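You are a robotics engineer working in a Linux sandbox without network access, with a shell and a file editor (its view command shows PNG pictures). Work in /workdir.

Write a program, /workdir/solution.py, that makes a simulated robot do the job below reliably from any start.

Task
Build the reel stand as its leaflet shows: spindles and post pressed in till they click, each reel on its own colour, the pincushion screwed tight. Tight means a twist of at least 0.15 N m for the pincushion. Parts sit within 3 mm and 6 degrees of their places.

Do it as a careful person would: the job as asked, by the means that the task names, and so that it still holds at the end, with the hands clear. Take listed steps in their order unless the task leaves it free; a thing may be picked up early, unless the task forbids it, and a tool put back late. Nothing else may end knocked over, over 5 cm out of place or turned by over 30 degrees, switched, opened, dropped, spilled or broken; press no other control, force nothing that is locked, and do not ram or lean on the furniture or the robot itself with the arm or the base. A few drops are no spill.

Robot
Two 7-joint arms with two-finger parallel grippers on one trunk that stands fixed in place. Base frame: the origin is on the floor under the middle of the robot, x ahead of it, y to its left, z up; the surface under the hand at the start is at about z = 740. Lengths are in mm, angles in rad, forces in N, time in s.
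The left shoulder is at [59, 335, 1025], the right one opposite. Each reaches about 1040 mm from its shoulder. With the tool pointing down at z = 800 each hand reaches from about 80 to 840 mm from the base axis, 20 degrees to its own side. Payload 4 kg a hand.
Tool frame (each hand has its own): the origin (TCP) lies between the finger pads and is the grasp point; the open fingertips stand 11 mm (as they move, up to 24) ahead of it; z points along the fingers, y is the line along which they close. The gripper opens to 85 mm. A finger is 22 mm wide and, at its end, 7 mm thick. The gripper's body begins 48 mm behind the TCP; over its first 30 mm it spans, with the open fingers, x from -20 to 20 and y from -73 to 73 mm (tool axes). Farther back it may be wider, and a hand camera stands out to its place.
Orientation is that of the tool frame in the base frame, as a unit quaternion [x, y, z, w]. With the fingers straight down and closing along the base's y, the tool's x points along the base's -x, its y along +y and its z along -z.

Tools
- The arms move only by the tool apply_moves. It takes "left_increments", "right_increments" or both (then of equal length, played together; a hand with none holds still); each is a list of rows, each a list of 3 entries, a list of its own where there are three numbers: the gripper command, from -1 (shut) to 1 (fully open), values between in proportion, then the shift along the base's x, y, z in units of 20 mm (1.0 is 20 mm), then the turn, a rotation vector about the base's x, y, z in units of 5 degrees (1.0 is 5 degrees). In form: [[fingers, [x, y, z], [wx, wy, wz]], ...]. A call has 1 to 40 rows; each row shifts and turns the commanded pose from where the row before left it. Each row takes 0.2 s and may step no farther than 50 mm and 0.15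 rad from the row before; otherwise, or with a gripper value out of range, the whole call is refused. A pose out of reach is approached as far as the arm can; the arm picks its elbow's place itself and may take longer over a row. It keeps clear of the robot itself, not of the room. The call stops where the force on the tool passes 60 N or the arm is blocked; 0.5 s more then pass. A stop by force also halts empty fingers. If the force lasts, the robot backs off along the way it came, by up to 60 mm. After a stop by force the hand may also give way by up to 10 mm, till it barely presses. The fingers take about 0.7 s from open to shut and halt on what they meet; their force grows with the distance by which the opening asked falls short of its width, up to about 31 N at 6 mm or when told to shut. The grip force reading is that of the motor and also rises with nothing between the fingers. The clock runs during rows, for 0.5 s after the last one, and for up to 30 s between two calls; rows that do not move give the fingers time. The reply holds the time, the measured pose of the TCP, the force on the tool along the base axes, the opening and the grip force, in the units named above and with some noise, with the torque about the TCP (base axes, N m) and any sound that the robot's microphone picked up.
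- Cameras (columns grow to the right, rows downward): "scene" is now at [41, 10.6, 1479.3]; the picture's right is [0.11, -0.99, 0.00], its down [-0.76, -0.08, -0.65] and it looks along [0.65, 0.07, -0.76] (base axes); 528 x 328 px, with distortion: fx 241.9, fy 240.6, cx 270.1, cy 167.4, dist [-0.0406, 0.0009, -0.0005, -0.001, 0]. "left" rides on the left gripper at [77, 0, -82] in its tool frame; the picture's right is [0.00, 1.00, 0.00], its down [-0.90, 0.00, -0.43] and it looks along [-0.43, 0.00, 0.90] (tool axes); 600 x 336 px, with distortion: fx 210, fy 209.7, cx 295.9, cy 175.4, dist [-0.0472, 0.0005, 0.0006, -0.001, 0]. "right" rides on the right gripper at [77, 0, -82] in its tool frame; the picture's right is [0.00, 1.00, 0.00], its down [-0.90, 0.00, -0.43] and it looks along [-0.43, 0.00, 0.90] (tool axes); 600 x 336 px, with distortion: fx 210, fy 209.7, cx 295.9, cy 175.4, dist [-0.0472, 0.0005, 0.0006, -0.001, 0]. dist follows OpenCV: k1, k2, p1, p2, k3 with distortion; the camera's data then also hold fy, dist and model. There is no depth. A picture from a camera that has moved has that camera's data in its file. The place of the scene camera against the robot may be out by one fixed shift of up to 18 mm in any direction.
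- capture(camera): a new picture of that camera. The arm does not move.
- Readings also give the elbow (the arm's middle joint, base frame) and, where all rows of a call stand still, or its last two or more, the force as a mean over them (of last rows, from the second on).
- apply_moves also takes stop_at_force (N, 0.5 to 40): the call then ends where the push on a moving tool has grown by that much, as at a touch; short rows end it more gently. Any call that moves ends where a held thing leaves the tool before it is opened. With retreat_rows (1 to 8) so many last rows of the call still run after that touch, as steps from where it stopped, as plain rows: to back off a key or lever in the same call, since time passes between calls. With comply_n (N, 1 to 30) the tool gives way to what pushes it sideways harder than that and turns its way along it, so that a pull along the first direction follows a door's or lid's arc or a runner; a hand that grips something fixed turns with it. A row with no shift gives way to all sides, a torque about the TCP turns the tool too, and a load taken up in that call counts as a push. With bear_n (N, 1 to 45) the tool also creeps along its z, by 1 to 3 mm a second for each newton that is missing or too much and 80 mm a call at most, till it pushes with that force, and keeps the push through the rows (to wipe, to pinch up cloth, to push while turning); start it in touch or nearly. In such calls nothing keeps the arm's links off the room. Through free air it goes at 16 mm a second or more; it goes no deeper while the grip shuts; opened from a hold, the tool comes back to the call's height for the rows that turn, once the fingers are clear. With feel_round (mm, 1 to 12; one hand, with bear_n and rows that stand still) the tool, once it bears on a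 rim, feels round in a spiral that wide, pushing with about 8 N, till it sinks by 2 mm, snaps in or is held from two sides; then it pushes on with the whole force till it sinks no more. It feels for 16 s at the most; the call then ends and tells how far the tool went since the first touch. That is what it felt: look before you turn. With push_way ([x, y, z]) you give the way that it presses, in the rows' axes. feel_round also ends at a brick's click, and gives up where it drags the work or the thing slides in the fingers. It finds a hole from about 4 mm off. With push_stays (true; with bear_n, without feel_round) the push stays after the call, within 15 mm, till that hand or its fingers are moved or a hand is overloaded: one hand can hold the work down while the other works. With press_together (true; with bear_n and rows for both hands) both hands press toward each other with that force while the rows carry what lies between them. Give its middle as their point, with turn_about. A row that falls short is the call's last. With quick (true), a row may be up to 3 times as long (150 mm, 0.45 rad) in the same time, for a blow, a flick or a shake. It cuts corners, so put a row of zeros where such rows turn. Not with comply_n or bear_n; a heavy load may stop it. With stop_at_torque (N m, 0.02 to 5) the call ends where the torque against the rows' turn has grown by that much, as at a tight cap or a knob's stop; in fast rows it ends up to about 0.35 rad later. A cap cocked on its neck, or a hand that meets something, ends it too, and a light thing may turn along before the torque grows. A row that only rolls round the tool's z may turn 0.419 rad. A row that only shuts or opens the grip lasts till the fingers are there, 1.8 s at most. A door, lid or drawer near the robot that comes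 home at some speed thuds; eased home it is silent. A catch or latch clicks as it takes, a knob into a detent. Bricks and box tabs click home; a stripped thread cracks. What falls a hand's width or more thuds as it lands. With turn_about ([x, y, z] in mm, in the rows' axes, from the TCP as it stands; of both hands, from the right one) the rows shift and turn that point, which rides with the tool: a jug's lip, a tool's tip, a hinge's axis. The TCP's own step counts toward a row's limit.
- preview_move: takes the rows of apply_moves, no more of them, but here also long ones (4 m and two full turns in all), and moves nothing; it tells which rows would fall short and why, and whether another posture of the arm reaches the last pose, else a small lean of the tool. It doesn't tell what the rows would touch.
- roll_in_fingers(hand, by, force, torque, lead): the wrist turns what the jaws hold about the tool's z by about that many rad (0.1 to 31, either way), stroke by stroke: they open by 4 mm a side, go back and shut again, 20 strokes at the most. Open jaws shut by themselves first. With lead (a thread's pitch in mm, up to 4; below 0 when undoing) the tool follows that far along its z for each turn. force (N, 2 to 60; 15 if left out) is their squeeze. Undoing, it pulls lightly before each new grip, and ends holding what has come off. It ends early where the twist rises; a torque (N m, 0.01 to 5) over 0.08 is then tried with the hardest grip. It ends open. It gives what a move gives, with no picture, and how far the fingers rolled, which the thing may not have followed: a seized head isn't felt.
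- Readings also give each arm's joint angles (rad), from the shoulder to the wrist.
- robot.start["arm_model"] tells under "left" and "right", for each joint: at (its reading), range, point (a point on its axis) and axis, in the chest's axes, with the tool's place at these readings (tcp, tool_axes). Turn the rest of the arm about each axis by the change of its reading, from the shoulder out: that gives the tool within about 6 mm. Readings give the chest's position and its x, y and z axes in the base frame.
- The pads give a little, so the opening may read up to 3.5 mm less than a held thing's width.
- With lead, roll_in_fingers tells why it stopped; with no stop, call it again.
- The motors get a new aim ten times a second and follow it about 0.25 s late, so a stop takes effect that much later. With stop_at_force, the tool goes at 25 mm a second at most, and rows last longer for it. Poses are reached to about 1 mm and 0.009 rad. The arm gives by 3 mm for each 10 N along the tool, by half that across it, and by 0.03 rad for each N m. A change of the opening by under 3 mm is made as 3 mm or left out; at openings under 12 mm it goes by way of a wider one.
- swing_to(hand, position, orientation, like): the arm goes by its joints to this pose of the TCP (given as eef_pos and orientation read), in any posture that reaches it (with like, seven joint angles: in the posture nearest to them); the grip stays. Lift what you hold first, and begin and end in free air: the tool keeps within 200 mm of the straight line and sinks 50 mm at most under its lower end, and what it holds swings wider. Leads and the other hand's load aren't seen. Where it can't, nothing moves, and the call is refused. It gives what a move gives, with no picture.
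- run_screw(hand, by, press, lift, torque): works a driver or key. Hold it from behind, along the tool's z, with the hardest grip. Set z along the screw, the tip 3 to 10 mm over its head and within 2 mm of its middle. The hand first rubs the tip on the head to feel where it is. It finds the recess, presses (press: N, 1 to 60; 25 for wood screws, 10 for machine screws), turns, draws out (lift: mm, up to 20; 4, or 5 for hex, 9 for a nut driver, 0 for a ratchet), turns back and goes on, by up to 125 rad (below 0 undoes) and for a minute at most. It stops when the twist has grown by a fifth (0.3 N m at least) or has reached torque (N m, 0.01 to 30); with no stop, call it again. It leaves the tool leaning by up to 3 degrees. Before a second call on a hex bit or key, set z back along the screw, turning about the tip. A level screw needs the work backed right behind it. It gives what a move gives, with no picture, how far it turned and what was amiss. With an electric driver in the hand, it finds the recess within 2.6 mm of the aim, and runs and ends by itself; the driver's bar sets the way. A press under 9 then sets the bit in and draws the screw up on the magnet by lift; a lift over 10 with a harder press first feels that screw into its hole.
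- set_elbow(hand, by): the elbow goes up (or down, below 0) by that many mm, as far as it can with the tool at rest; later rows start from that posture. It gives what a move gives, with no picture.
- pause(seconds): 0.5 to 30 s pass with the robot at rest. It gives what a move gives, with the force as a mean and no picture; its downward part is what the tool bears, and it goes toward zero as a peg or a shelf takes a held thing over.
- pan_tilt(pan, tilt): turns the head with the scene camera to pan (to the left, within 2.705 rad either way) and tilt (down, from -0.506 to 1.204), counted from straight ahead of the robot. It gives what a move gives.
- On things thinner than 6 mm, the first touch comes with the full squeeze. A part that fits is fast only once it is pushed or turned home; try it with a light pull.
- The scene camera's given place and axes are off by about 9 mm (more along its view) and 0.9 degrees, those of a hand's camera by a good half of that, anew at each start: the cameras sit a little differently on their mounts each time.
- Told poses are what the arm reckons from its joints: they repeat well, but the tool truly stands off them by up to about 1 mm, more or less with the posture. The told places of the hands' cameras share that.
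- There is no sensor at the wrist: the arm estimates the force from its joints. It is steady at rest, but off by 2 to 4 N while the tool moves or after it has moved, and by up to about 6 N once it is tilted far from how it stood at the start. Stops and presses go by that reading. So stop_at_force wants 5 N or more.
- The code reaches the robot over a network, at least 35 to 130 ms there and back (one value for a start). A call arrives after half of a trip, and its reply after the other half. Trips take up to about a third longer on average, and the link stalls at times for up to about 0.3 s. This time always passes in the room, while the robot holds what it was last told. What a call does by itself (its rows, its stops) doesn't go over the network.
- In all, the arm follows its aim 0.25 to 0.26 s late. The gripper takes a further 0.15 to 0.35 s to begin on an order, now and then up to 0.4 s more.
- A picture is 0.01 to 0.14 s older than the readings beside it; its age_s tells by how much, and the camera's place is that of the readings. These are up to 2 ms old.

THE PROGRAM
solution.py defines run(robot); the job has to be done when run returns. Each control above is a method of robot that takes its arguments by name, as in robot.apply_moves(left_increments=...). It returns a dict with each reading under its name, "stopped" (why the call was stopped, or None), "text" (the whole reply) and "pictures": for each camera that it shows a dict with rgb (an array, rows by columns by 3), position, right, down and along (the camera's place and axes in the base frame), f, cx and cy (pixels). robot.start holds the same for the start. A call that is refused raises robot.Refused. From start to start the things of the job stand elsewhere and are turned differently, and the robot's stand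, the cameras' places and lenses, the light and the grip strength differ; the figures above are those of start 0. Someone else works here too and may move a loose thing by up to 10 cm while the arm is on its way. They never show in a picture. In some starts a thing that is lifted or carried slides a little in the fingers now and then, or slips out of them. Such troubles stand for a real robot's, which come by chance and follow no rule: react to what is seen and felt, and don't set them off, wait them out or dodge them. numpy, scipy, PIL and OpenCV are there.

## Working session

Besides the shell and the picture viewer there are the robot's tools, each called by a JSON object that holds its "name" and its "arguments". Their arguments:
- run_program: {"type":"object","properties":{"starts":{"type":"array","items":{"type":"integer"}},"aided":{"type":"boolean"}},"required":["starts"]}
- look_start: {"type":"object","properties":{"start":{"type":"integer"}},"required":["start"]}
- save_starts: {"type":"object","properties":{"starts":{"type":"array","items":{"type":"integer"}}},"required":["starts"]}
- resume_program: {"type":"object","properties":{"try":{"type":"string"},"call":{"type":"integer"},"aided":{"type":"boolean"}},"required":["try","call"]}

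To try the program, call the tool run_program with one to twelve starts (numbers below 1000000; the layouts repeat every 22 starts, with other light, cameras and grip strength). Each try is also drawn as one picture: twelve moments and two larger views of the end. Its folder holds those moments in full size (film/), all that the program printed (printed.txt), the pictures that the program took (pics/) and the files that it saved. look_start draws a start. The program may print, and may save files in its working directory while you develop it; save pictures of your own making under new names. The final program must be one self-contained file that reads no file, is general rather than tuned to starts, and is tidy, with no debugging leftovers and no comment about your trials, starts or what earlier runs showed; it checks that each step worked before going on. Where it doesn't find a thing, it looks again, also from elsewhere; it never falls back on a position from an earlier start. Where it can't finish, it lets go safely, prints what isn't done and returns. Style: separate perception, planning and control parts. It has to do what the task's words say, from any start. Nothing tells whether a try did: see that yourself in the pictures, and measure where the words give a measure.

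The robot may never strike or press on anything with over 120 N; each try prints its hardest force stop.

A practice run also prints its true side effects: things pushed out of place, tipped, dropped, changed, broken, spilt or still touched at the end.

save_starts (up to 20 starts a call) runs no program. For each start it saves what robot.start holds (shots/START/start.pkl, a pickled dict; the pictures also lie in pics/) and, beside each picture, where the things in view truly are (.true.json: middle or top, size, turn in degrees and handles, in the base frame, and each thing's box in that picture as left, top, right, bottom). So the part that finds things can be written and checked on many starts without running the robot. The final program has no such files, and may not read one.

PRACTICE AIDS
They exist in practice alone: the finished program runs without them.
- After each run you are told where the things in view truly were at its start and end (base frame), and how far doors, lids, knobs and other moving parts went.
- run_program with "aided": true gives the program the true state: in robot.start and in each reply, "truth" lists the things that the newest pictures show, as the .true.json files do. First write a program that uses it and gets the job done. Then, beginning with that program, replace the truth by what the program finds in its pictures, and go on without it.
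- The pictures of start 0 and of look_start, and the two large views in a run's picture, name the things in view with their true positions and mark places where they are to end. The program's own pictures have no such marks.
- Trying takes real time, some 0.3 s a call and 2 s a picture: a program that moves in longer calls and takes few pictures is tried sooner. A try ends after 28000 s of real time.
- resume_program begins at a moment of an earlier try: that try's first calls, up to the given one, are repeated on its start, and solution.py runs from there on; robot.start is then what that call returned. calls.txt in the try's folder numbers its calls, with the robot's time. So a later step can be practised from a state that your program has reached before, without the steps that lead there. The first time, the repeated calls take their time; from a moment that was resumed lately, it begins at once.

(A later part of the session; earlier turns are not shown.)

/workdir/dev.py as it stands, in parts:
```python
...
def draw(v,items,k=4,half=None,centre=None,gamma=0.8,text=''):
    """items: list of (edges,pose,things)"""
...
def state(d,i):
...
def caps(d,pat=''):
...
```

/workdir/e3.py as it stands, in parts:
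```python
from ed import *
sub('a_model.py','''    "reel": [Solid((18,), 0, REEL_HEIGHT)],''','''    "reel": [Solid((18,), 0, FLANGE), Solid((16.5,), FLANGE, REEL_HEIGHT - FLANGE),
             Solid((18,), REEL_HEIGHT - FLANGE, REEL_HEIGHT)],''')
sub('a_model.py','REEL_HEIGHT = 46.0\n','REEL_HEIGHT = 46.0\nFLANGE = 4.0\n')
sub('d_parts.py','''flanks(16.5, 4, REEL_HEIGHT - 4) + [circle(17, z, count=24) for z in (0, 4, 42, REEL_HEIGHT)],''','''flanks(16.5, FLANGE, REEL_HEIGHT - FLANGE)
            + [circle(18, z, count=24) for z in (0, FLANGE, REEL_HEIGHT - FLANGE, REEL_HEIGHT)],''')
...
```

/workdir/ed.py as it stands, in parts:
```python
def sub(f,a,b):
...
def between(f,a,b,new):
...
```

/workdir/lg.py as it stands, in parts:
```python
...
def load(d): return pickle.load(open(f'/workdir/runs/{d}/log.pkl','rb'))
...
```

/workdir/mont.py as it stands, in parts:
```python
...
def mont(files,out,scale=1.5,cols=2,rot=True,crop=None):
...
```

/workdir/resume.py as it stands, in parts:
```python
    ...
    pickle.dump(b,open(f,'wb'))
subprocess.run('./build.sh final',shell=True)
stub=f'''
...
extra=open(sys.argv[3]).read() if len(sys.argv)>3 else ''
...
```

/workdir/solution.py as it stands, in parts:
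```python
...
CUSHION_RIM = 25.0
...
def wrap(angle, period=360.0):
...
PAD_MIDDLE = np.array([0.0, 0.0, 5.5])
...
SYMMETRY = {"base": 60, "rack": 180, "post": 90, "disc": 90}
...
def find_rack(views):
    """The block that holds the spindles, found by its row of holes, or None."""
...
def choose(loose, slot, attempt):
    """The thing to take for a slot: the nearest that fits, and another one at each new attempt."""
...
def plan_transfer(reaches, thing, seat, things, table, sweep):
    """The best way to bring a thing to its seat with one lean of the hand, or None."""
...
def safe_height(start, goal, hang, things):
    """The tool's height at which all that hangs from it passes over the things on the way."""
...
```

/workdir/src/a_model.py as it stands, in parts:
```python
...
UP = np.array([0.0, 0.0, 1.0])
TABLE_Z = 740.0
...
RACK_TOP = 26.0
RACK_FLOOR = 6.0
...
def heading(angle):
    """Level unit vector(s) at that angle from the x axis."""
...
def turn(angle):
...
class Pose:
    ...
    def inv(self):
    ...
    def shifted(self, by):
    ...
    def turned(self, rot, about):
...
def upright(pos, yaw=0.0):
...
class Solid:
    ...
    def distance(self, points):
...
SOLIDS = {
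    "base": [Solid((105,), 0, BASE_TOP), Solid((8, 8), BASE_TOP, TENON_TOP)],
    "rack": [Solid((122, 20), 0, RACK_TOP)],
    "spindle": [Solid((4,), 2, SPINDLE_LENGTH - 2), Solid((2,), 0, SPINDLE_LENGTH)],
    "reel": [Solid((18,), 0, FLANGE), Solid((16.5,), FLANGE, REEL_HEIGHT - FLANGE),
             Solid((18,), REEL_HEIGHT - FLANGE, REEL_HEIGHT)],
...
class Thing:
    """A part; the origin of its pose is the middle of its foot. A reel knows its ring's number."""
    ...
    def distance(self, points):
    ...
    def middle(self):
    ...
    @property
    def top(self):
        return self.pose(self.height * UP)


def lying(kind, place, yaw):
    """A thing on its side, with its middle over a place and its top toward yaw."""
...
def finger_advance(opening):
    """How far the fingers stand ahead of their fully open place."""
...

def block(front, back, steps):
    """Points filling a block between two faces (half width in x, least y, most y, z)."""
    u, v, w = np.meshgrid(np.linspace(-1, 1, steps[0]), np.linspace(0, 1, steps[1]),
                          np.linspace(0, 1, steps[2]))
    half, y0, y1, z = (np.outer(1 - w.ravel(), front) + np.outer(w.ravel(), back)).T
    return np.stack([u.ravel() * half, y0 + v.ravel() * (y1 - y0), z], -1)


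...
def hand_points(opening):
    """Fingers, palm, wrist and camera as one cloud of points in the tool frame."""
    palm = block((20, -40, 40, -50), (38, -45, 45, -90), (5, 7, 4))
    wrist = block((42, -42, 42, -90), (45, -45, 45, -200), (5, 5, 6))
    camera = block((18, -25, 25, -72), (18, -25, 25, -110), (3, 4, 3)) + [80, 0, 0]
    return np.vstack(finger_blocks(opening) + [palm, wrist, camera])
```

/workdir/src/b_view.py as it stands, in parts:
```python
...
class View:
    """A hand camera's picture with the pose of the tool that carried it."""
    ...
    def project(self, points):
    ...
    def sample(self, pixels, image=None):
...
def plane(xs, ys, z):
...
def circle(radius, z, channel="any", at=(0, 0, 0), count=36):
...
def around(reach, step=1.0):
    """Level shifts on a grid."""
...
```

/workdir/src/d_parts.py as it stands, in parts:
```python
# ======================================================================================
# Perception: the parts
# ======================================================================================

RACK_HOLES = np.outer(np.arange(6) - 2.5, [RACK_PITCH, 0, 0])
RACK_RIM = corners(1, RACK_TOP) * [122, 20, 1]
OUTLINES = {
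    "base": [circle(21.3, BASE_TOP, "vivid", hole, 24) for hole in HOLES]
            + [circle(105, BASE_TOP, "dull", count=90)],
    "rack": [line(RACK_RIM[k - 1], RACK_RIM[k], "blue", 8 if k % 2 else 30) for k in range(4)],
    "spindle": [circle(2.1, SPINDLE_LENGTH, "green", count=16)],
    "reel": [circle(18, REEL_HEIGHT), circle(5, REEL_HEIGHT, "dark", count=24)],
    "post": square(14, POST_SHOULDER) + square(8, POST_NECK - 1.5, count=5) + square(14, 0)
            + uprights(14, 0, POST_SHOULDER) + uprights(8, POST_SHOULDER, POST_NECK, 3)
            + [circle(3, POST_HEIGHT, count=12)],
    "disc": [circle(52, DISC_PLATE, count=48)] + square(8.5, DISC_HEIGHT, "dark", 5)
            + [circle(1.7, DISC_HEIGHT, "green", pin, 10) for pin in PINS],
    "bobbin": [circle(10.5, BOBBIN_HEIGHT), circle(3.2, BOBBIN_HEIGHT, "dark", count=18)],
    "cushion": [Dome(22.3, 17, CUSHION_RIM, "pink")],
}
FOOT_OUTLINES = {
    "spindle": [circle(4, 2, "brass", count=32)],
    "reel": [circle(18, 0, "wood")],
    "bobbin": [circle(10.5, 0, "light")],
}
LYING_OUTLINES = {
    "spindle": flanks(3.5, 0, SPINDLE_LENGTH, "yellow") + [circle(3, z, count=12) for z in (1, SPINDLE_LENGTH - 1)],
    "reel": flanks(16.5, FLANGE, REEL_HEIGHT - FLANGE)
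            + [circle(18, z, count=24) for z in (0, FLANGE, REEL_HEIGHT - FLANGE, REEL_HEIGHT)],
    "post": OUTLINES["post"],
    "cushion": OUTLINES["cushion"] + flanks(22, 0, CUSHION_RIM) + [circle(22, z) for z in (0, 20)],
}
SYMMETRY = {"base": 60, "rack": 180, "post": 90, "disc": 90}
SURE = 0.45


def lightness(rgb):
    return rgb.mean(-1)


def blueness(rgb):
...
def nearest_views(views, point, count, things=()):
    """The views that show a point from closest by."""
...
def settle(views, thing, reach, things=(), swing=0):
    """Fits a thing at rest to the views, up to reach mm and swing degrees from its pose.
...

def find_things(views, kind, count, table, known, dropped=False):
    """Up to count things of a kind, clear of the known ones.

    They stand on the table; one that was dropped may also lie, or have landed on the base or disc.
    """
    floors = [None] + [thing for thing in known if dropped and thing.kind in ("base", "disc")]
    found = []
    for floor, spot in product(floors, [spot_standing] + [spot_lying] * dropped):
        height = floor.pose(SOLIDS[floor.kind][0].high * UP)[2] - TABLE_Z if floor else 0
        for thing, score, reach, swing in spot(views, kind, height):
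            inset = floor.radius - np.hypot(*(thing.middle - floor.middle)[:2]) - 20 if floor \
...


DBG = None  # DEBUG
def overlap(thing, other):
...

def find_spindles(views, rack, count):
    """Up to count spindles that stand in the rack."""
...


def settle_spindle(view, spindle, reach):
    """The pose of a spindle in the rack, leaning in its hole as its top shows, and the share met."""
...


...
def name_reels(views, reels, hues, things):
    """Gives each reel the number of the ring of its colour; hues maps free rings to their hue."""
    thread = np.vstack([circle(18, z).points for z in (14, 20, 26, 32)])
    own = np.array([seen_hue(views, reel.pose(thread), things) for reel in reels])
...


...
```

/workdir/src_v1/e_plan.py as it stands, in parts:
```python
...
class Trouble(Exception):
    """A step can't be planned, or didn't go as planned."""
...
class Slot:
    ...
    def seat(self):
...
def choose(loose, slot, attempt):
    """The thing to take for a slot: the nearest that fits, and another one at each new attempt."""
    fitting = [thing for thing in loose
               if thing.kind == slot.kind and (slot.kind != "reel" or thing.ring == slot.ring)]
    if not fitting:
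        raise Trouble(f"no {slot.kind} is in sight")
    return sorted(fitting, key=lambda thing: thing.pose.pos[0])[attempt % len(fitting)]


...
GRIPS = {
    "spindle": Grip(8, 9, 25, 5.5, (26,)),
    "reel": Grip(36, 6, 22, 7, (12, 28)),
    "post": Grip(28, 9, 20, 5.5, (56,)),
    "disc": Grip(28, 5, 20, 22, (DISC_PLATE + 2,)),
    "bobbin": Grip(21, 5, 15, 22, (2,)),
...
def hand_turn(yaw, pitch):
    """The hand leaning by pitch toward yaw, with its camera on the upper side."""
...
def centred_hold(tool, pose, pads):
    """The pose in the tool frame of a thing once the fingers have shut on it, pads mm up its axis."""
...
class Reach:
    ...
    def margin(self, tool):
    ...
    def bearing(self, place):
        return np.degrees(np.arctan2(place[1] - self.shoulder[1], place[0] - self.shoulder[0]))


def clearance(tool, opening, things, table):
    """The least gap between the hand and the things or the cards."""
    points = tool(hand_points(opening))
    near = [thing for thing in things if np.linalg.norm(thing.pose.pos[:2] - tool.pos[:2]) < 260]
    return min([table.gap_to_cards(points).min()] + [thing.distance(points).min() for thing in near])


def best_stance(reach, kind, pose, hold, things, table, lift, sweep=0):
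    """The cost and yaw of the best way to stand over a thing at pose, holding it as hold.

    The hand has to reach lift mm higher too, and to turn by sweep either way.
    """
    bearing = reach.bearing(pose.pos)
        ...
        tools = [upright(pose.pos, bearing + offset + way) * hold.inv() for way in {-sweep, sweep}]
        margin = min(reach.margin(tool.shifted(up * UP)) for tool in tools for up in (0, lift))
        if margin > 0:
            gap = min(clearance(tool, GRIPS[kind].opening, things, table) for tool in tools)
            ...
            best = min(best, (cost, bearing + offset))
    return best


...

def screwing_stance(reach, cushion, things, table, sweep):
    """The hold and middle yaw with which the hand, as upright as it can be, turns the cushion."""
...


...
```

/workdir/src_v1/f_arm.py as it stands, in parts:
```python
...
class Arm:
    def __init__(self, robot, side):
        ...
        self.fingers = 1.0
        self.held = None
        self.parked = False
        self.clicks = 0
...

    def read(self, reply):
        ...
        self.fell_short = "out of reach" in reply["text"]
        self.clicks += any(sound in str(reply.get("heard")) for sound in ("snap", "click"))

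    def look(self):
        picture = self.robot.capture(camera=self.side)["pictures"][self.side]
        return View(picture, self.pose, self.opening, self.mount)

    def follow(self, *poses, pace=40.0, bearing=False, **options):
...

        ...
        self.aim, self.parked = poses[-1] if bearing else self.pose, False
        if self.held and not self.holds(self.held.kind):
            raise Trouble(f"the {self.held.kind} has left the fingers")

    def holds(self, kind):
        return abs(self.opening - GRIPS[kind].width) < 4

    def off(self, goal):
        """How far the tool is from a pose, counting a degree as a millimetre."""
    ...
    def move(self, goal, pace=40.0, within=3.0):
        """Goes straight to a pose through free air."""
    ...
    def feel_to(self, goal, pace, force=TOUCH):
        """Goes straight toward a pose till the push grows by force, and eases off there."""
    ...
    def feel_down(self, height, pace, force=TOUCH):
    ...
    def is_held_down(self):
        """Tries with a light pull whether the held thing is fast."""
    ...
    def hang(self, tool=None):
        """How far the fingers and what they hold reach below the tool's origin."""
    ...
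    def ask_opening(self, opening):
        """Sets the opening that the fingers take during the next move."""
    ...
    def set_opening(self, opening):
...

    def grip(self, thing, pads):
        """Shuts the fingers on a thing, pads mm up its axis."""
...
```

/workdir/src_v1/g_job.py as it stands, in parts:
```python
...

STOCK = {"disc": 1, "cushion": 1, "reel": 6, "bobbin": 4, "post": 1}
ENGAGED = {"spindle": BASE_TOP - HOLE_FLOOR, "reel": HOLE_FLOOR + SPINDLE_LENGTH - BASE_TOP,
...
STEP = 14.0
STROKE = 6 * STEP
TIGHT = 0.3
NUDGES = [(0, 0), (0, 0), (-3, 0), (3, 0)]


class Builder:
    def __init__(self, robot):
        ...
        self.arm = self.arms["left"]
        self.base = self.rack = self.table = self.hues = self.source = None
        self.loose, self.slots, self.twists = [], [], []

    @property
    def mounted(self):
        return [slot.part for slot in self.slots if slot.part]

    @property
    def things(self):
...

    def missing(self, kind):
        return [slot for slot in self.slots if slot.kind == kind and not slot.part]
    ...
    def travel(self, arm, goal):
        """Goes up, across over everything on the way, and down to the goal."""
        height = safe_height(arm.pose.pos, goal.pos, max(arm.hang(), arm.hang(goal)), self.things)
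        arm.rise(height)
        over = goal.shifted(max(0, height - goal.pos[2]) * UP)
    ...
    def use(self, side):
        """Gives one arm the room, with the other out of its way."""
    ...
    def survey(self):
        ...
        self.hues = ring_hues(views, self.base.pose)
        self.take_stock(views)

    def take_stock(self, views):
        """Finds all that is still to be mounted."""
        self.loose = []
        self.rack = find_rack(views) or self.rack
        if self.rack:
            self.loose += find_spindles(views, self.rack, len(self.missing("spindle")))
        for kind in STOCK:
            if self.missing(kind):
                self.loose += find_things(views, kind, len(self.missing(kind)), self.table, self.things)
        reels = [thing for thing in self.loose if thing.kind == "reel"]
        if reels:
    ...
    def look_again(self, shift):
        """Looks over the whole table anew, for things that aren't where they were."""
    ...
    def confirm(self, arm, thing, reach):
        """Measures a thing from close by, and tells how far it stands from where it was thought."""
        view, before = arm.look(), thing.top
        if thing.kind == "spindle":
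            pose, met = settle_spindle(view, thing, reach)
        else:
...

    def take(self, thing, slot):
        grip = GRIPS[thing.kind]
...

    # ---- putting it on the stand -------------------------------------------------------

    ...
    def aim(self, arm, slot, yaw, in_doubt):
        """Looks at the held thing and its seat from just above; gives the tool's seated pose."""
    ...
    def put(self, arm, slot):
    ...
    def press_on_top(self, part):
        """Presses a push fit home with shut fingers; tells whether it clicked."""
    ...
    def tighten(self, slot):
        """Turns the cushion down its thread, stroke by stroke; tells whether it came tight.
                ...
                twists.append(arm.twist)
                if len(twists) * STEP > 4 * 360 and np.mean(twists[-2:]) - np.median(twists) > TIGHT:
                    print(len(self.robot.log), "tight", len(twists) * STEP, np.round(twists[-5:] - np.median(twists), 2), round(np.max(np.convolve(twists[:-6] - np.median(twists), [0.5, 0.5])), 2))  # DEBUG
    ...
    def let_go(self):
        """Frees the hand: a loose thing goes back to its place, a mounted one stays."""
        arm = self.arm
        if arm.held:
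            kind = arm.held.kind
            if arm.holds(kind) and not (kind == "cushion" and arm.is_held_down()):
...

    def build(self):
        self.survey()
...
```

```bash
cd /workdir && cat > e4.py <<'E'
from ed import *
between('d_parts.py','def find_things','DBG = None','''def find_things(views, kind, count, table, known, thorough):
    """Up to count things of a kind, clear of the known ones.

    They stand on the table. Where too few plainly do, a thorough search goes on to things that
    have fallen over or landed on the base or the disc.
    """
    floors = [None] + [thing for thing in known if thing.kind in ("base", "disc")]
    found = {}
    for floor, spot in product(floors, (spot_standing, spot_lying)):
        height = floor.pose(SOLIDS[floor.kind][0].high * UP)[2] - TABLE_Z if floor else 0
        for thing, score, reach, swing in spot(views, kind, height):
            inset = floor.radius - np.hypot(*(thing.middle - floor.middle)[:2]) if floor \\
                else table.inset(thing.middle) + 25
            if inset > 0 and not any(overlap(thing, other) for other in known if other is not floor):
                thing.pose, met = settle(nearest_views(views, thing.top, 3, known), thing, reach, known, swing)
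                if DBG is not None: DBG.append((thing, score, met))  # DEBUG
                if met > SURE:
                    found[thing] = met * score * (1 if inset > 17 else 0.5)
        if not thorough or sum(worth > 0.6 for worth in found.values()) >= count:
            break
    things = []
    for thing in sorted(found, key=found.get, reverse=True):
        if not any(overlap(thing, other) for other in things):
            things.append(thing)
    return things[:count]


''')
between('d_parts.py','def find_spindles','def settle_spindle','''def find_spindles(views, rack, count, table, known, thorough):
    """The spindles in the rack, whose holes don't show black, and any that lie about."""
    def filled(spindle):
        mouth = spindle.pose((RACK_TOP - RACK_FLOOR) * UP)
        return np.median([view.sample(view.project(mouth + around(1.5, 1.5)))[:, 0].mean()
                          for view in nearest_views(views, mouth, 3)] or 0)

    standing = sorted((Thing("spindle", seat) for seat in rack_seats(rack)), key=filled, reverse=True)[:count]
    doubtful = sum(filled(spindle) < 0.34 for spindle in standing)
    fallen = find_things(views, "spindle", doubtful, table, known, True) if doubtful and thorough else []
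    return standing[:count - len(fallen)] + fallen


''')
sub('d_parts.py','def find_spindles','''def rack_seats(rack):
    return [upright(foot) for foot in rack.pose(RACK_HOLES + RACK_FLOOR * UP)]


def find_spindles''')
sub('a_model.py','wrist = block((42, -42, 42, -90), (45, -45, 45, -200), (5, 5, 6))','wrist = block((42, -42, 42, -90), (50, -50, 50, -320), (5, 5, 10))')
sub('e_plan.py','< 260]','< 400]')
sub('e_plan.py','def screwing_stance','''RIGHTING_PITCHES = (75, 68, 60, -40, -32)
RIGHTING_HEIGHTS = {"spindle": (32, 42), "reel": (9,), "post": (25, 55), "cushion": (3,)}


@dataclass(frozen=True)
class Righting:
    """Which arm takes a lying thing, the tool's pose in its frame, its width there and its new pose."""
    cost: float
    side: str
    grasp: Pose
    width: float
    goal: Pose


def grasp_across(kind, pitch, height):
    """The tool's pose in the frame of a lying thing that is to be stood up.

    The hand leans toward the thing's foot, and will lean by pitch when the thing stands, with its
    fingertips at that height above the foot.
    """
    rot = hand_turn(0 if pitch > 0 else 180, pitch)
    tips = rot.apply(fingertips(GRIPS[kind].width))
    return Pose(np.array([reach_below(kind) - tips[:, 0].max(), 0, height - tips[:, 2].min()]), rot)


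def grasp_by_ends(thing, pitch, way):
    """The tool's pose in the frame of a lying thing that is taken by its two ends."""
    rot = lying(thing.kind, UP, 0).pose.rot.inv() * hand_turn(90 * way, pitch)
    tips = rot.apply(fingertips(thing.height))
    low = tips[tips[:, 0].argmax()]
    return Pose([reach_below(thing.kind), 0, thing.height / 2] - (low + [0, 1, 0] * (tips.mean(0) - low) * AIM(thing.kind, pitch)), rot)


def AIM(kind, pitch):
    return 1 if pitch == 0 or kind != "spindle" else 0.3


def reach_below(kind):
    return min(SOLIDS[kind][0].half[0] - 1, 12)


def free_spots(kind, reach, things, table):
    """Up to five roomy places for a thing near an arm; for a spindle, the rack's empty holes."""
    if kind == "spindle":
        seats = [seat for rack in things if rack.kind == "rack" for seat in rack_seats(rack)]
        return [seat.pos for seat in seats
                if all(thing.distance(seat(30 * UP)) > 2 for thing in things if thing.kind == "spindle")]
    spots = plane(np.arange(table.low[0] + 50, 740, 15), np.arange(table.low[1] + 50, table.high[1] - 50, 15), TABLE_Z)
    spots = spots.reshape(-1, 3)
    room = np.min([thing.distance(spots + 5 * UP) for thing in things], 0)
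    worth, chosen = np.minimum(room, 80) - abs(spots[:, 1] - reach.shoulder[1]) / 15, []
    for _ in range(5):
        chosen.append(spots[worth.argmax()])
        worth[np.linalg.norm(spots - chosen[-1], axis=1) < 50] = -np.inf
    return chosen


def screwing_stance''')
sub('a_model.py','def block(','''def fingertips(opening):
    """The two corners of the pads' front edge, seen along the line on which they close."""
    return np.array([[x, 0, 11 + finger_advance(opening)] for x in (-11, 11)])


def block(''')
E
python e4.py; cat > t23.py <<'E'
from dev import *
import lg
rng=np.random.default_rng(0)
def reaches(d):
    class R: start=lg.load(d)[0][2]
    return {s:Arm(R,s).reach for s in('left','right')}
def pickcost(reach,tool,opening,things,table):
    m=min(reach.margin(tool),reach.margin(tool.shifted(80*UP)))
    if m<=0: return np.inf
    lean=tool.rot.apply(UP)[:2]@heading(reach.bearing(tool.pos))[:2]
    return (max(0,7-clearance(tool,opening,things,table))/1.5)**2+(max(0,30-m)/20)**2+(max(0,-lean)/0.15)**2
for kind in('spindle','reel','post','cushion'):
    for p in RIGHTING_PITCHES:
        g=grasp_across(kind,p,RIGHTING_HEIGHTS[kind][0]); pts=hand_points(GRIPS[kind].opening)
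        L=lying(kind,np.zeros(3),0).pose*g
        print(kind[:3],p,f'{L(pts)[:,2].min():.0f}/{L(pts[-300:])[:,2].min():.0f} {g(pts)[:,2].min():.0f}/{g(pts[-300:])[:,2].min():.0f}',end=' | ')
    print()
stats={}
for d in ['021_start0','021_start1','021_start6','021_start7','021_start9','020_start4','020_start5','024_start12']:
    RE=reaches(d)
    for i in caps(d,'take>confirm')[::2]:
        s=state(d,i); th=min(s.loose,key=lambda t:np.linalg.norm(t.pose.pos[:2]-s.v.tool.pos[:2]))
        if th.kind not in RIGHTING_HEIGHTS: continue
        others=[t for t in s.things if t is not th]
        for _ in range(3):
            for _ in range(50):
                f=rng.uniform(); c=(1-f)*th.pose.pos+f*s.base.pose.pos+rng.normal(size=3)*(35 if th.kind=='spindle' else 60); c[2]=740
                yaw=np.degrees(np.arctan2(*(s.base.pose.pos-th.pose.pos)[1::-1]))+rng.normal()*35+180*rng.integers(2)
                L=lying(th.kind,c,yaw); ax=L.pose(np.linspace(0,L.height,9)[:,None]*UP); r=SOLIDS[th.kind][0].half[0]
                if s.table.inset(c)>5 and ax[:,0].max()<855-r and all(t.distance(ax).min()>r-1 for t in others): break
            else: continue
            ways=[L]+([lying(th.kind,c,yaw+180)] if th.kind in('spindle','reel') else [])
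            a=min(pickcost(RE[k],w.pose*grasp_across(th.kind,p,h),GRIPS[th.kind].opening,others,s.table) for k in RE for w in ways for p in RIGHTING_PITCHES for h in RIGHTING_HEIGHTS[th.kind])
            v=min(pickcost(RE[k],w.pose*grasp_across(th.kind,p,h),GRIPS[th.kind].opening,others,s.table) for k in RE for w in [L,lying(th.kind,c,yaw+180)] for p in (90,)+RIGHTING_PITCHES for h in RIGHTING_HEIGHTS[th.kind])
            e=min(pickcost(RE[k],L.pose*grasp_by_ends(L,p,w),min(85,L.height+12),others,s.table) for k in RE for p in(0,15,30) for w in(1,-1)) if th.kind in('spindle','reel') else np.inf
            stats.setdefault(th.kind,[]).append((a,v,e))
for k,x in stats.items():
    x=np.array(x); ok=x<16
    print(k,len(x),'direct',ok[:,0].mean().round(2),'+across shift',(ok[:,0]|ok[:,1]).mean().round(2),'+ends',(ok[:,0]|ok[:,2]).mean().round(2),'all',ok.any(1).mean().round(2))
E
time python t23.py
```

```text
spi 75 1/70 32/32 | spi 68 1/58 32/46 | spi 60 1/41 32/62 | spi -40 1/51 32/50 | spi -32 1/35 32/68 | 
ree 75 8/75 8/8 | ree 68 8/62 10/23 | ree 60 8/45 10/39 | ree -40 7/55 10/26 | ree -32 7/40 10/44 | 
pos 75 4/71 25/25 | pos 68 4/59 26/39 | pos 60 4/42 26/55 | pos -40 3/52 27/43 | pos -32 3/36 27/61 | 
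cus 75 12/78 2/2 | cus 68 12/65 4/16 | cus 60 12/48 4/32 | cus -40 11/59 4/19 | cus -32 11/43 5/37 | 
spindle 144 direct 0.74 +across shift 0.81 +ends 0.86 all 0.9
reel 144 direct 0.79 +across shift 0.81 +ends 0.96 all 0.96
post 23 direct 0.35 +across shift 0.43 +ends 0.35 all 0.43
cushion 21 direct 0.76 +across shift 0.9 +ends 0.76 all 0.9
real	1m8.420s
user	1m7.725s
sys	0m0.852s
```

```bash
cd /workdir && cat > e5.py <<'E'
from ed import *
sub('a_model.py','''    def top(self):
        return self.pose(self.height * UP)''','''    def top(self):
        return self.middle + self.radius * UP if self.lies else self.pose(self.height * UP)''')
sub('d_parts.py','np.vstack([circle(18, z).points','np.vstack([circle(16.5, z).points')
between('e_plan.py','RIGHTING_PITCHES =','def screwing_stance','')
sub('e_plan.py','''    fitting = [thing for thing in loose
               if thing.kind == slot.kind and (slot.kind != "reel" or thing.ring == slot.ring)]
    if not fitting:
        raise Trouble(f"no {slot.kind} is in sight")''','''    fitting = [thing for thing in loose if thing.kind == slot.kind and not thing.lies
               and (slot.kind != "reel" or thing.ring == slot.ring)]
    if not fitting:
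        raise Trouble(f"no {slot.kind} stands in sight")''')
sub('e_plan.py','''place[0] - self.shoulder[0]))
''','''place[0] - self.shoulder[0]))

    def aloft(self, rot):
        """The tool's pose at a turn of the hand, with the wrist high up where it can turn freely."""
        return Pose(self.shoulder + [420, 0, 260] + rot.apply([0, 0, self.hand]), rot)


def is_askew(tool):
    """Whether the hand leans far, or with its camera on the lower side."""
    camera_rise, _, rise = tool.rot.as_matrix()[2]
    return camera_rise < -0.1 or rise > -0.67
''')
sub('e_plan.py','''def best_stance(''','''def awkwardness(reach, tools, opening, things, table, lift):
    """A cost for poses of the tool that grows near the end of the arm's reach and near things.

    The hand has to reach lift mm higher too.
    """
    margin = min(reach.margin(tool.shifted(up * UP)) for tool in tools for up in (0, lift))
    if margin <= 0:
        return np.inf
    gap = min(clearance(tool, opening, things, table) for tool in tools)
    return (max(0, 30 - margin) / 20) ** 2 + (max(0, 7 - gap) / 1.5) ** 2


def best_stance(''')
sub('e_plan.py','''    The hand has to reach lift mm higher too, and to turn by sweep either way.
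''','''    The hand has to turn by sweep either way from there.
''')
between('e_plan.py','        margin = min(reach.margin(tool.shifted(up * UP)) for tool in tools for up in (0, lift))\n        if margin > 0:','    return best\n','''        cost += awkwardness(reach, tools, GRIPS[kind].opening, things, table, lift)
        if cost < best[0]:
            best = cost, bearing + offset
''')
open('/workdir/src/e_plan2.py','w').write('''# ======================================================================================
# Planning: a thing that has fallen over
# ======================================================================================

LEANS_AND_HEIGHTS = {
    "spindle": ((75, 66, -38), (32, 42)),
    "reel": ((66, 60, -36), (9,)),
    "post": ((72, 62, -36), (30, 55)),
    "cushion": ((60, -36), (3,)),
}
REVERSIBLE = ("spindle", "reel")


@dataclass(frozen=True)
class Righting:
    """Which arm takes a lying thing, the tool's pose in its frame, its width there and where it goes."""
    cost: float
    side: str
    start: Pose
    grasp: Pose
    width: float
    goal: Pose


def lying_grasps(thing):
    """Ways to take a lying thing: the tool's pose in its frame, its width, whether it can stand then.

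    To stand it up the fingers close across it, leaning toward its foot. Steeper grasps, and
    those by its two ends, only serve to move it to a better place. Its own x points down.
    """
    leans, heights = LEANS_AND_HEIGHTS[thing.kind]
    width, below = GRIPS[thing.kind].width, min(SOLIDS[thing.kind][0].half[0] - 0.5, 12)
    for lean, height in product(leans + (90, 110), heights):
        rot = hand_turn(0 if lean > 0 else 180, lean)
        tips = rot.apply(fingertips(width))
        yield Pose(np.array([below - tips[:, 0].max(), 0, height - tips[:, 2].min()]), rot), width, lean < 90
    for lean, yaw in product((0, 15, 30), (90, -90)) if thing.kind in REVERSIBLE else ():
        rot = lying(thing.kind, UP, 0).pose.rot.inv() * hand_turn(yaw, lean)
        low, high = rot.apply(fingertips(thing.height))
        under = low + [0, min(0.5, 0.06 * below) if lean else 0.5, 0] * (high - low)
        yield Pose([below, 0, thing.height / 2] - under, rot), thing.height, False


def free_spots(reach, things, table):
    """A few roomy places on the table near an arm."""
    spots = plane(np.arange(table.low[0] + 65, 740, 15), np.arange(table.low[1] + 65, table.high[1] - 65, 15),
                  TABLE_Z).reshape(-1, 3)
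    room = np.min([thing.distance(spots + 5 * UP) for thing in things], 0)
    worth, chosen = np.minimum(room, 80) - abs(spots[:, 1] - reach.shoulder[1]) / 15, []
    for _ in range(4):
        chosen.append(spots[worth.argmax()])
        worth[np.linalg.norm(spots - chosen[-1], axis=1) < 50] = -np.inf
    return chosen


def resting_poses(kind, stands, reach, things, table):
    """Where a thing may be set down: a standing spindle in an empty hole, all else on the table."""
    if kind == "spindle" and stands:
        spots = [seat.pos for rack in things if rack.kind == "rack" for seat in rack_seats(rack)
                 if all(thing.distance(seat(40 * UP)) > 5 for thing in things)]
    else:
        spots = free_spots(reach, things, table)
    for spot, offset in product(spots, (0, -30, 30, -60, 60)):
        yaw = reach.bearing(spot) + offset
        yield upright(spot, yaw) if stands else lying(kind, spot, yaw + 180).pose


def plan_righting(reaches, thing, things, table):
    """The ways to stand a lying thing up or to lay it where that is easier, the best first."""
    others, plans = [other for other in things if other is not thing], []
    end_for_end = thing.pose.turned(turn(180), thing.middle)
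    off_floor = 6 * UP * (thing.pose.pos[2] - thing.radius > TABLE_Z + 5)

    def cost(reach, tool, width):
        backward = max(0, -tool.rot.apply(UP) @ heading(reach.bearing(tool.pos)))
        return (backward / 0.15) ** 2 + awkwardness(reach, [tool], min(85, width + 12), others, table, 80)

    for (side, reach), start in product(reaches.items(), [thing.pose] + [end_for_end] * (thing.kind in REVERSIBLE)):
        for grasp, width, stands in lying_grasps(thing):
            take = cost(reach, (start * grasp).shifted(off_floor), width)
            if take < 30:
                goals = list(resting_poses(thing.kind, stands, reach, others, table))
                puts = [cost(reach, goal * grasp, width) + k % 5 / 10 for k, goal in enumerate(goals)]
                if min(puts, default=np.inf) < 30:
                    plans.append(Righting(take + min(puts) + 8 * (not stands), side, start, grasp, width,
                                          goals[np.argmin(puts)]))
    return sorted(plans, key=lambda plan: plan.cost)


''')
# ---- arm
sub('f_arm.py','''        self.clicks += any(sound in str(reply.get("heard")) for sound in ("snap", "click"))

    def look(self):
        picture = self.robot.capture(camera=self.side)["pictures"][self.side]
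        return View(picture, self.pose, self.opening, self.mount)
''','''        self.listen(reply)

    def listen(self, reply):
        self.clicks += any(sound in str(reply.get("heard")) for sound in ("snap", "click"))

    def look(self):
        reply = self.robot.capture(camera=self.side)
        self.listen(reply)
        return View(reply["pictures"][self.side], self.pose, self.opening, self.mount)
''')
sub('f_arm.py','self.held and not self.holds(self.held.kind):','self.held and not self.holds():')
sub('f_arm.py','''    def holds(self, kind):
        return abs(self.opening - GRIPS[kind].width) < 4''','''    def holds(self):
        return abs(self.opening - self.width) < 4''')
sub('f_arm.py','        self.held = None\n        self.parked','        self.held, self.width = None, 0.0\n        self.parked')
between('f_arm.py','    def grip(',None,'''    def grip(self, thing, width, pads):
        """Shuts the fingers on a thing of that width, pads mm up its axis."""
        self.width = width
        self.set_opening(0)
        if not self.holds():
            self.release()
            raise Trouble(f"the fingers missed the {thing.kind}")
        self.held = replace(thing, pose=centred_hold(self.pose, thing.pose, pads))

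    def release(self):
        self.set_opening(self.width + 14)


''')
E
python e5.py; grep -n "holds(\|set_opening(GRIPS\|\.grip(" src/g_job.py
```

```text
45:            if arm.stopped or (arm.held and not arm.holds(arm.held.kind)):
187:        arm.grip(thing, pads)
311:        arm.set_opening(GRIPS[part.kind].opening)
357:            arm.grip(part, CUSHION_RIM / 2)
366:                    arm.set_opening(GRIPS["cushion"].opening)
369:            arm.set_opening(GRIPS["cushion"].opening)
380:            if arm.holds(kind) and not (kind == "cushion" and arm.is_held_down()):
382:            arm.set_opening(GRIPS[kind].opening)
```

```bash
cd /workdir && mv src/e_plan2.py src/e_up.py && cat > e6.py <<'E'
from ed import *
between('f_arm.py','    def grip(',None,'''    def grip(self, thing, width):
        """Shuts the fingers on a thing of that width."""
        self.width, self.ajar = width, (self.fingers + 1) * 42.5
        self.set_opening(0)
        if not self.holds():
            self.release()
            raise Trouble(f"the fingers missed the {thing.kind}")
        self.held = replace(thing, pose=self.pose.inv() * thing.pose)

    def release(self):
        """Opens the fingers as far as they were before the grip."""
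        self.set_opening(self.ajar)


''')
sub('f_arm.py','self.held, self.width = None, 0.0','self.held, self.width, self.ajar = None, 0.0, 85.0')
sub('e_up.py','''    width: float
    goal: Pose
''','''    width: float
    goal: Pose

    @property
    def opening(self):
        return min(85, self.width + 12)
''')
G='g_job.py'
sub(G,'STOCK = {"disc": 1, "cushion": 1, "reel": 6, "bobbin": 4, "post": 1}','SEARCH_ORDER = ("disc", "cushion", "reel", "bobbin", "post")')
sub(G,'NUDGES = [(0, 0), (0, 0), (-3, 0), (3, 0)]','NUDGES = [(0, 0), (0, 0), (-3, 0), (3, 0)]\nPECKS = [(0, 0), (-3, 0), (3, 0), (0, -3), (0, 3), (-6, 0), (6, 0)]')
sub(G,'''        self.loose, self.slots, self.twists = [], [], []
''','''        self.loose, self.slots, self.twists = [], [], []
        self.failed_rightings = 0
''')
sub(G,'''        height = safe_height(arm.pose.pos, goal.pos, max(arm.hang(), arm.hang(goal)), self.things)
''','''        if (is_askew(arm.pose) or is_askew(goal)) and (goal.rot * arm.pose.rot.inv()).magnitude() > 0.3:
            self.travel(arm, arm.reach.aloft(arm.pose.rot))
            arm.swing(arm.reach.aloft(goal.rot))
        height = safe_height(arm.pose.pos, goal.pos, max(arm.hang(), arm.hang(goal)), self.things)
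''')
sub(G,'not arm.holds(arm.held.kind))','not arm.holds())')
sub(G,'''        self.take_stock(views)

    def take_stock(self, views):
        """Finds all that is still to be mounted."""
        self.loose = []
        self.rack = find_rack(views) or self.rack
        if self.rack:
            self.loose += find_spindles(views, self.rack, len(self.missing("spindle")))
        for kind in STOCK:
            if self.missing(kind):
                self.loose += find_things(views, kind, len(self.missing(kind)), self.table, self.things)
''','''        self.take_stock(views, thorough=False)

    def take_stock(self, views, thorough):
        """Finds all that is still to be mounted."""
        self.loose = []
        self.rack = find_rack(views) or self.rack
        for kind in SEARCH_ORDER:
            if self.missing(kind):
                self.loose += find_things(views, kind, len(self.missing(kind)), self.table, self.things, thorough)
        if self.rack:
            self.loose += find_spindles(views, self.rack, len(self.missing("spindle")), self.table,
                                        self.things, thorough)
''')
sub(G,'''        self.take_stock(views)

    def seek''','''        self.take_stock(views, thorough=True)

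    def seek''')
sub(G,'if thing.kind == "spindle":\n            pose, met','if thing.kind == "spindle" and not thing.lies:\n            pose, met')
between(G,'    def take(self','    # ---- putting it on','''    def seize(self, arm, thing, grasp, width, opening):
        """Comes down over a thing and grips it; grasp gives the tool's pose for where it is by now."""
        above = max(thing.top[2] + 14 - (grasp().pos[2] - arm.hang(grasp())), 30) * UP
        arm.ask_opening(opening)
        self.travel(arm, grasp().shifted(above))
        self.confirm(arm, thing, 9)
        arm.move(grasp().shifted(above), within=1.5)
        for pace in (5, 3):
            if arm.off(grasp()) > 2.5:
                arm.feel_to(grasp(), pace)
        if arm.pose.pos[2] - grasp().pos[2] > 2.5:
            raise Trouble(f"the fingers met something beside the {thing.kind}")
        if self.confirm(arm, thing, 4) > 3:
            raise Trouble(f"the {thing.kind} has moved")
        arm.move(grasp(), within=1.5)
        arm.grip(thing, width)
        self.loose.remove(thing)

    def take(self, thing, slot):
        grip = GRIPS[thing.kind]
        plan = plan_transfer(self.reaches, thing, slot.seat, self.things, self.table,
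                             STROKE / 2 if thing.kind == "cushion" else 0)
        if plan is None:
            raise Trouble(f"no arm reaches the {thing.kind}")
        arm = self.use(plan.side)
        pads = plan.hold.inv()(PAD_MIDDLE)[2]

        def grasp():
            yaw = plan.yaw + (wrap(thing.pose.yaw - plan.yaw, 90) if thing.kind in SYMMETRY else 0)
            return upright(thing.pose(pads * UP) - pads * UP, yaw) * plan.hold.inv()

        self.seize(arm, thing, grasp, grip.width, grip.opening)
        arm.held.pose = centred_hold(arm.pose, thing.pose, pads)
        self.resting_place = upright(thing.pose.pos, (arm.pose * arm.held.pose).yaw)
        arm.rise(arm.pose.pos[2] + 26, pace=9)
        return arm

    def set_down(self, arm):
        """Lowers the held thing to its resting place, feeling for the hole in the rack, and lets go."""
        tool = self.resting_place * arm.held.pose.inv()
        self.travel(arm, tool.shifted(36 * UP))
        for peck in PECKS if arm.held.kind == "spindle" else PECKS[:1]:
            arm.rise(tool.pos[2] + 30, pace=10)
            arm.move(tool.shifted(turn(tool.yaw).apply([*peck, 30])), pace=10, within=1)
            arm.feel_down(tool.pos[2] - 2, 2)
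            print(len(self.robot.log), "set down", arm.held.kind, peck, round(arm.pose.pos[2] - tool.pos[2], 1))  # DEBUG
            if arm.pose.pos[2] - tool.pos[2] < 14:
                break
        arm.release()
        arm.rise(arm.pose.pos[2] + 60, pace=10)

    def stand_up(self, thing):
        """Stands a fallen thing up again, if need be after laying it in a better place."""
        for _ in range(2):
            plans = plan_righting(self.reaches, thing, self.things, self.table) if thing.lies else []
            if not plans:
                return
            plan = plans[self.failed_rightings % len(plans)]
            print(len(self.robot.log), "right", thing.kind, thing.middle.round(), round(thing.pose.tilt), plan.side, round(plan.cost, 1), "lean", round((plan.start * plan.grasp).tilt - 180), plan.width, "to", plan.goal.pos.round(), round(plan.goal.tilt))  # DEBUG
            arm, hold, thing.pose = self.use(plan.side), plan.grasp.inv(), plan.start
            self.failed_rightings += 1
            self.seize(arm, thing, lambda: thing.pose * plan.grasp, plan.width, plan.opening)
            arm.held.pose = hold.shifted((arm.held.middle - replace(thing, pose=hold).middle) * [1, 0, 1])
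            self.resting_place = thing.pose = plan.goal
            arm.rise(arm.pose.pos[2] + 26, pace=9)
            self.set_down(arm)
            self.loose.append(thing)
            self.failed_rightings = 0

''')
sub(G,'''    def missing(self, kind):''','''    @property
    def reaches(self):
        return {side: arm.reach for side, arm in self.arms.items()}

    def missing(self, kind):''')
sub(G,'self.hues = self.source = None','self.hues = self.resting_place = None')
sub(G,'        arm.set_opening(GRIPS[part.kind].opening)\n','        arm.release()\n')
sub(G,'arm.grip(part, CUSHION_RIM / 2)','arm.grip(part, GRIPS["cushion"].width)')
s=open('/workdir/src/'+G).read().replace('arm.set_opening(GRIPS["cushion"].opening)','arm.release()'); open('/workdir/src/'+G,'w').write(s)
sub(G,'len(twists) * STEP > 4 * 360 and','len(twists) * STEP > 5.5 * 360 and')
between(G,'        if arm.held:\n            kind = arm.held.kind','    def build','''        if arm.held and arm.holds() and not (arm.held.kind == "cushion" and arm.is_held_down()):
            self.set_down(arm)
        elif arm.held:
            arm.release()

    def fill(self, slot):
        for attempt, shift in enumerate((0, -60, 60, 0, -30, 30)):
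            try:
                for thing in [thing for thing in self.loose if thing.lies]:
                    self.stand_up(thing)
                if not slot.part:
                    self.put(self.take(choose(self.loose, slot, attempt), slot), slot)
                if not slot.home:
                    slot.home = self.tighten(slot) if slot.kind == "cushion" else self.press_on_top(slot.part)
                if slot.home:
                    return
            except Trouble as trouble:
                print(f"Looking again: {trouble}")
                print("  at", len(self.robot.log))  # DEBUG
                self.let_go()
                self.look_again(shift)
        raise Trouble(f"the {slot.kind} couldn't be fitted")

''')
E
python e6.py && cat > build.sh <<'E'
#!/bin/bash
# build.sh [final|bare] [extra.py]
cd /workdir; cat src/[a-z]_*.py > solution.py
if [ "$1" = final ]; then sed -i '/# DEBUG$/d' solution.py; elif [ "$1" != bare ]; then [ -n "$1" ] && cat $1 >> solution.py; cat rec.py >> solution.py; fi
python -c "import solution" && wc -l solution.py
E
sed -i 's#./build.sh final#./build.sh bare#' resume.py
cat > x3.py <<'E'

# ---- practice: staged drops ----
_follow=Arm.follow; _state={'n':Counter(),'plan':None}
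def _dropping(arm,*poses,pace=40.0,bearing=False,**options):
    st=_state
    if st['plan'] is None:
        st['rng']=np.random.default_rng(int(abs(arm.robot.start['left_eef_pos'][0])*10)); st['plan']=DROPS(st['rng'])
    d=poses[-1].pos-arm.aim.pos
    if arm.held and not bearing and np.hypot(*d[:2])>90 and not is_askew(arm.pose) and not arm.held.lies and 'aim' in [f.name for f in __import__('traceback').extract_stack()]:
        k=arm.held.kind; st['n'][k]+=1
        if (k,st['n'][k]) in st['plan']:
            N=int(np.ceil(np.linalg.norm(d)/40)); j=int(st['rng'].integers(0,max(N-2,1))); op=(arm.width+6)/42.5-1
            arm.robot.apply_moves(**{arm.side+'_increments':[[-1 if i<j else op,(d/N/20).tolist(),[0,0,0]] for i in range(min(N,j+4))]})
            arm.read(arm.robot.apply_moves(**{arm.side+'_increments':[[-1,[0,0,0],[0,0,0]]]})); arm.aim=arm.pose
            raise Trouble('STAGED DROP '+k)
    return _follow(arm,*poses,pace=pace,bearing=bearing,**options)
Arm.follow=_dropping
def DROPS(rng): return [('spindle',1),('spindle',4),('reel',1),('reel',4)]
_build=Builder.build
def _short(b):
    b.survey()
    for s in b.slots[:12]: b.fill(s)
Builder.build=_short
E
./build.sh x3.py
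```

```text
1954 solution.py
```

{"name": "run_program", "arguments": {"starts": [16,17]}}

```text
start 16: the program ran to its end; ended at 423 s after 269 calls; force stops 0; side effects: none; picture: runs/026_start16/film.png
truly, at the start (base frame, mm): reel stand base middle [711.0, -46.0, 758.0], turned -87.0 degrees; red cotton reel middle [775.0, 215.0, 763.0], turned -59.0 degrees; orange cotton reel middle [555.0, -54.0, 763.0], turned 76.0 degrees; yellow cotton reel middle [639.0, 112.0, 763.0], turned 8.0 degrees; green cotton reel middle [633.0, 183.0, 763.0], turned 58.0 degrees; blue cotton reel middle [566.0, 187.0, 763.0], turned 64.0 degrees; purple cotton reel middle [772.0, 128.0, 763.0], turned -141.0 degrees; bobbin disc middle [660.0, -313.0, 752.0], turned -117.0 degrees; bobbin middle [558.0, -206.0, 746.0], turned -124.0 degrees; bobbin middle [697.0, -424.0, 746.0], turned -42.0 degrees; bobbin middle [762.0, -354.0, 746.0], turned -84.0 degrees; bobbin middle [771.0, -423.0, 746.0], turned -163.0 degrees; spindle middle [586.0, 338.0, 783.0], turned -99.0 degrees; spindle middle [626.0, 332.0, 783.0], turned -99.0 degrees; spindle middle [665.0, 325.0, 783.0], turned -99.0 degrees; spindle middle [705.0, 319.0, 783.0], turned -99.0 degrees
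truly, at the end (base frame, mm): reel stand base middle [713.0, -46.0, 758.0], turned -87.0 degrees; red cotton reel middle [643.0, -11.0, 785.0], turned -79.0 degrees; orange cotton reel middle [708.0, 32.0, 785.0], turned 76.0 degrees; yellow cotton reel middle [779.0, -3.0, 785.0], turned 4.0 degrees; green cotton reel middle [782.0, -81.0, 785.0], turned 44.0 degrees; blue cotton reel middle [718.0, -123.0, 785.0], turned 42.0 degrees; purple cotton reel middle [648.0, -88.0, 785.0], turned -160.0 degrees; bobbin disc middle [660.0, -313.0, 752.0], turned -117.0 degrees; bobbin middle [558.0, -206.0, 746.0], turned -124.0 degrees; bobbin middle [697.0, -424.0, 746.0], turned -42.0 degrees; bobbin middle [762.0, -354.0, 746.0], turned -84.0 degrees; bobbin middle [771.0, -423.0, 746.0], turned -163.0 degrees; spindle middle [782.0, -81.0, 786.0], turned -133.0 degrees; spindle middle [778.0, -3.0, 786.0], turned -131.0 degrees; spindle middle [717.0, -123.0, 786.0], turned -140.0 degrees; spindle middle [708.0, 32.0, 786.0], turned -126.0 degrees
55 spindle 0.94 [  0.6   0.1 -12. ]
57 gauged -18.6
81 spindle 0.59 [ 3.1 -0.4 -1.9]
83 gauged -17.9

start 17: the program ran to its end; ended at 416 s after 259 calls; force stops 0; side effects: none; picture: runs/026_start17/film.png
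truly, at the start (base frame, mm): reel stand base middle [689.0, -23.0, 758.0], turned 172.0 degrees; red cotton reel middle [608.0, 175.0, 763.0], turned -52.0 degrees; orange cotton reel middle [778.0, 236.0, 763.0], turned 77.0 degrees; yellow cotton reel middle [530.0, 191.0, 763.0], turned 97.0 degrees; green cotton reel middle [743.0, 420.0, 763.0], turned -174.0 degrees; blue cotton reel middle [643.0, 289.0, 763.0], turned -9.0 degrees; purple cotton reel middle [708.0, 159.0, 763.0], turned -152.0 degrees; bobbin disc middle [567.0, -249.0, 752.0], turned 127.0 degrees; bobbin middle [803.0, -299.0, 746.0], turned 120.0 degrees; bobbin middle [724.0, -360.0, 746.0], turned 89.0 degrees; bobbin middle [688.0, -268.0, 746.0], turned 82.0 degrees; bobbin middle [748.0, -291.0, 746.0], turned -161.0 degrees; spindle middle [602.0, 362.0, 783.0], turned -89.0 degrees; spindle middle [642.0, 362.0, 783.0], turned -89.0 degrees; spindle middle [682.0, 363.0, 783.0], turned -89.0 degrees; spindle middle [722.0, 363.0, 783.0], turned -89.0 degrees
truly, at the end (base frame, mm): reel stand base middle [691.0, -24.0, 758.0], turned 172.0 degrees; red cotton reel middle [740.0, 37.0, 785.0], turned -60.0 degrees; orange cotton reel middle [769.0, -35.0, 785.0], turned 56.0 degrees; yellow cotton reel middle [720.0, -96.0, 785.0], turned 79.0 degrees; green cotton reel middle [643.0, -85.0, 785.0], turned 101.0 degrees; blue cotton reel middle [614.0, -13.0, 785.0], turned -38.0 degrees; purple cotton reel middle [662.0, 49.0, 785.0], turned -162.0 degrees; bobbin disc middle [567.0, -249.0, 752.0], turned 127.0 degrees; bobbin middle [803.0, -299.0, 746.0], turned 120.0 degrees; bobbin middle [724.0, -360.0, 746.0], turned 89.0 degrees; bobbin middle [688.0, -268.0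, 746.0], turned 82.0 degrees; bobbin middle [748.0, -291.0, 746.0], turned -161.0 degrees; spindle middle [768.0, -35.0, 786.0], turned -121.0 degrees; spindle middle [739.0, 37.0, 786.0], turned -116.0 degrees; spindle middle [720.0, -96.0, 786.0], turned -126.0 degrees; spindle middle [662.0, 48.0, 786.0], turned -118.0 degrees
```

```bash
cd /workdir && sed -i "s/ and not arm.held.lies / /" x3.py && python lg.py 026_start16 54 68 | cut -c1-140; python lg.py 026_start16 80 94 | cut -c1-140; python replay.py 026_start16; python - <<'E'
from dev import *
ims=[]
for i in [i for i in caps('026_start16','aim') if 50<i<95]:
    s=state('026_start16',i); p=s.v.tool*s.held.pose
    ims.append(draw(s.v,[(OUTLINES['spindle']+FOOT_OUTLINES['spindle'],p,[Thing('spindle',p)])],k=2,half=95,text=str(i)))
mont(ims,'v/a.png',1,4,rot=False)
E
```

```text
54 t105 l 3  p762.3,3.3,832.9 y-26 F1.1,1.2,0.8 w7.5   _short>put>start_on_seat>aim>travel>move>_dropping
55 capture left _short>put>start_on_seat>aim>look
56 t107 l 22 [6.0] p762.6,3.3,831.5 y-26 F1.3,1.5,1.7 w7.5 STOP  _short>put>start_on_seat>aim>gauge>feel_down>feel_to>_dropping
57 t108 l 3  p762.1,4.0,916.9 y-26 F1.7,0.3,0.7 w7.5   _short>put>start_on_seat>aim>travel>rise>move>_dropping
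58 t109 l 1  p761.4,4.1,918.4 y-25 F1.1,0.6,-0.3 w7.5   _short>put>start_on_seat>aim>travel>move>_dropping
59 t110 l 3  p761.6,4.9,851.7 y-25 F1.3,1.0,0.8 w7.5   _short>put>start_on_seat>aim>travel>move>_dropping
60 capture left _short>put>start_on_seat>aim>look
61 t111 l 2  p775.5,-2.5,841.8 y-25 F0.9,1.5,0.0 w7.5   _short>put>start_on_seat>move>_dropping
62 t114 l 15 [6.0] p775.7,-2.4,828.7 y-25 F1.3,0.2,1.5 w7.5 STOP  _short>put>start_on_seat>feel_to>_dropping
63 t118 l 16  p775.3,-2.3,824.6 y-25 F0.8,0.6,-0.4 w7.5   _short>put>start_on_seat>wiggle>_dropping
64 t119 l 4 [6.0] p776.4,-2.5,819.8 y-26 F-0.2,0.4,2.6 w7.5   _short>put>start_on_seat>feel_to>_dropping
65 t122 l 9 [18] p776.3,-2.4,817.2 y-26 F-6.2,4.2,16.7 w7.5  snap _short>put>feel_down>feel_to>_dropping
66 t122 l 1  p776.1,-2.4,817.2 y-26 F1.9,0.9,1.7 w7.5   _short>put>feel_down>feel_to>ease>_dropping
67 t124 l 1  p776.1,-2.4,817.2 y-26 F2.0,0.5,1.6 w25.5   _short>put>release>set_opening>_dropping
80 t144 l 3  p701.1,-113.0,835.0 y-35 F0.7,0.9,0.8 w7.5   _short>put>start_on_seat>aim>travel>move>_dropping
81 capture left _short>put>start_on_seat>aim>look
82 t146 l 23 [6.0] p701.5,-112.8,831.4 y-35 F0.0,1.6,1.8 w7.5 STOP  _short>put>start_on_seat>aim>gauge>feel_down>feel_to>_dropping
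83 t147 l 3  p700.8,-111.9,917.1 y-35 F1.3,0.5,0.0 w7.5   _short>put>start_on_seat>aim>travel>rise>move>_dropping
84 t148 l 3  p702.4,-112.2,852.1 y-35 F1.6,1.8,1.3 w7.5   _short>put>start_on_seat>aim>travel>move>_dropping
85 capture left _short>put>start_on_seat>aim>look
86 t150 l 2  p714.4,-122.2,842.5 y-35 F0.3,0.6,0.2 w7.5   _short>put>start_on_seat>move>_dropping
87 t152 l 15 [6.0] p714.1,-122.1,829.1 y-35 F1.4,0.6,0.2 w7.5 STOP  _short>put>start_on_seat>feel_to>_dropping
88 t156 l 16  p713.7,-121.3,824.2 y-35 F1.0,-0.3,1.0 w7.5   _short>put>start_on_seat>wiggle>_dropping
89 t157 l 3 [6.0] p715.0,-121.9,819.7 y-35 F1.2,0.7,1.4 w7.5   _short>put>start_on_seat>feel_to>_dropping
90 t160 l 9 [18] p715.8,-122.8,817.3 y-35 F-3.9,4.5,15.7 w7.5  snap _short>put>feel_down>feel_to>_dropping
91 t161 l 1  p715.8,-122.8,817.3 y-35 F0.1,2.7,1.3 w7.5   _short>put>feel_down>feel_to>ease>_dropping
92 t162 l 1  p716.0,-123.8,818.5 y-35 F1.9,-0.7,0.8 w25.5   _short>put>release>set_opening>_dropping
93 t163 l 5  p716.1,-123.4,884.3 y-35 F1.9,0.5,1.2 w25.5   _short>put>rise>move>_dropping
replayed only 268 270
026_start16 60
```

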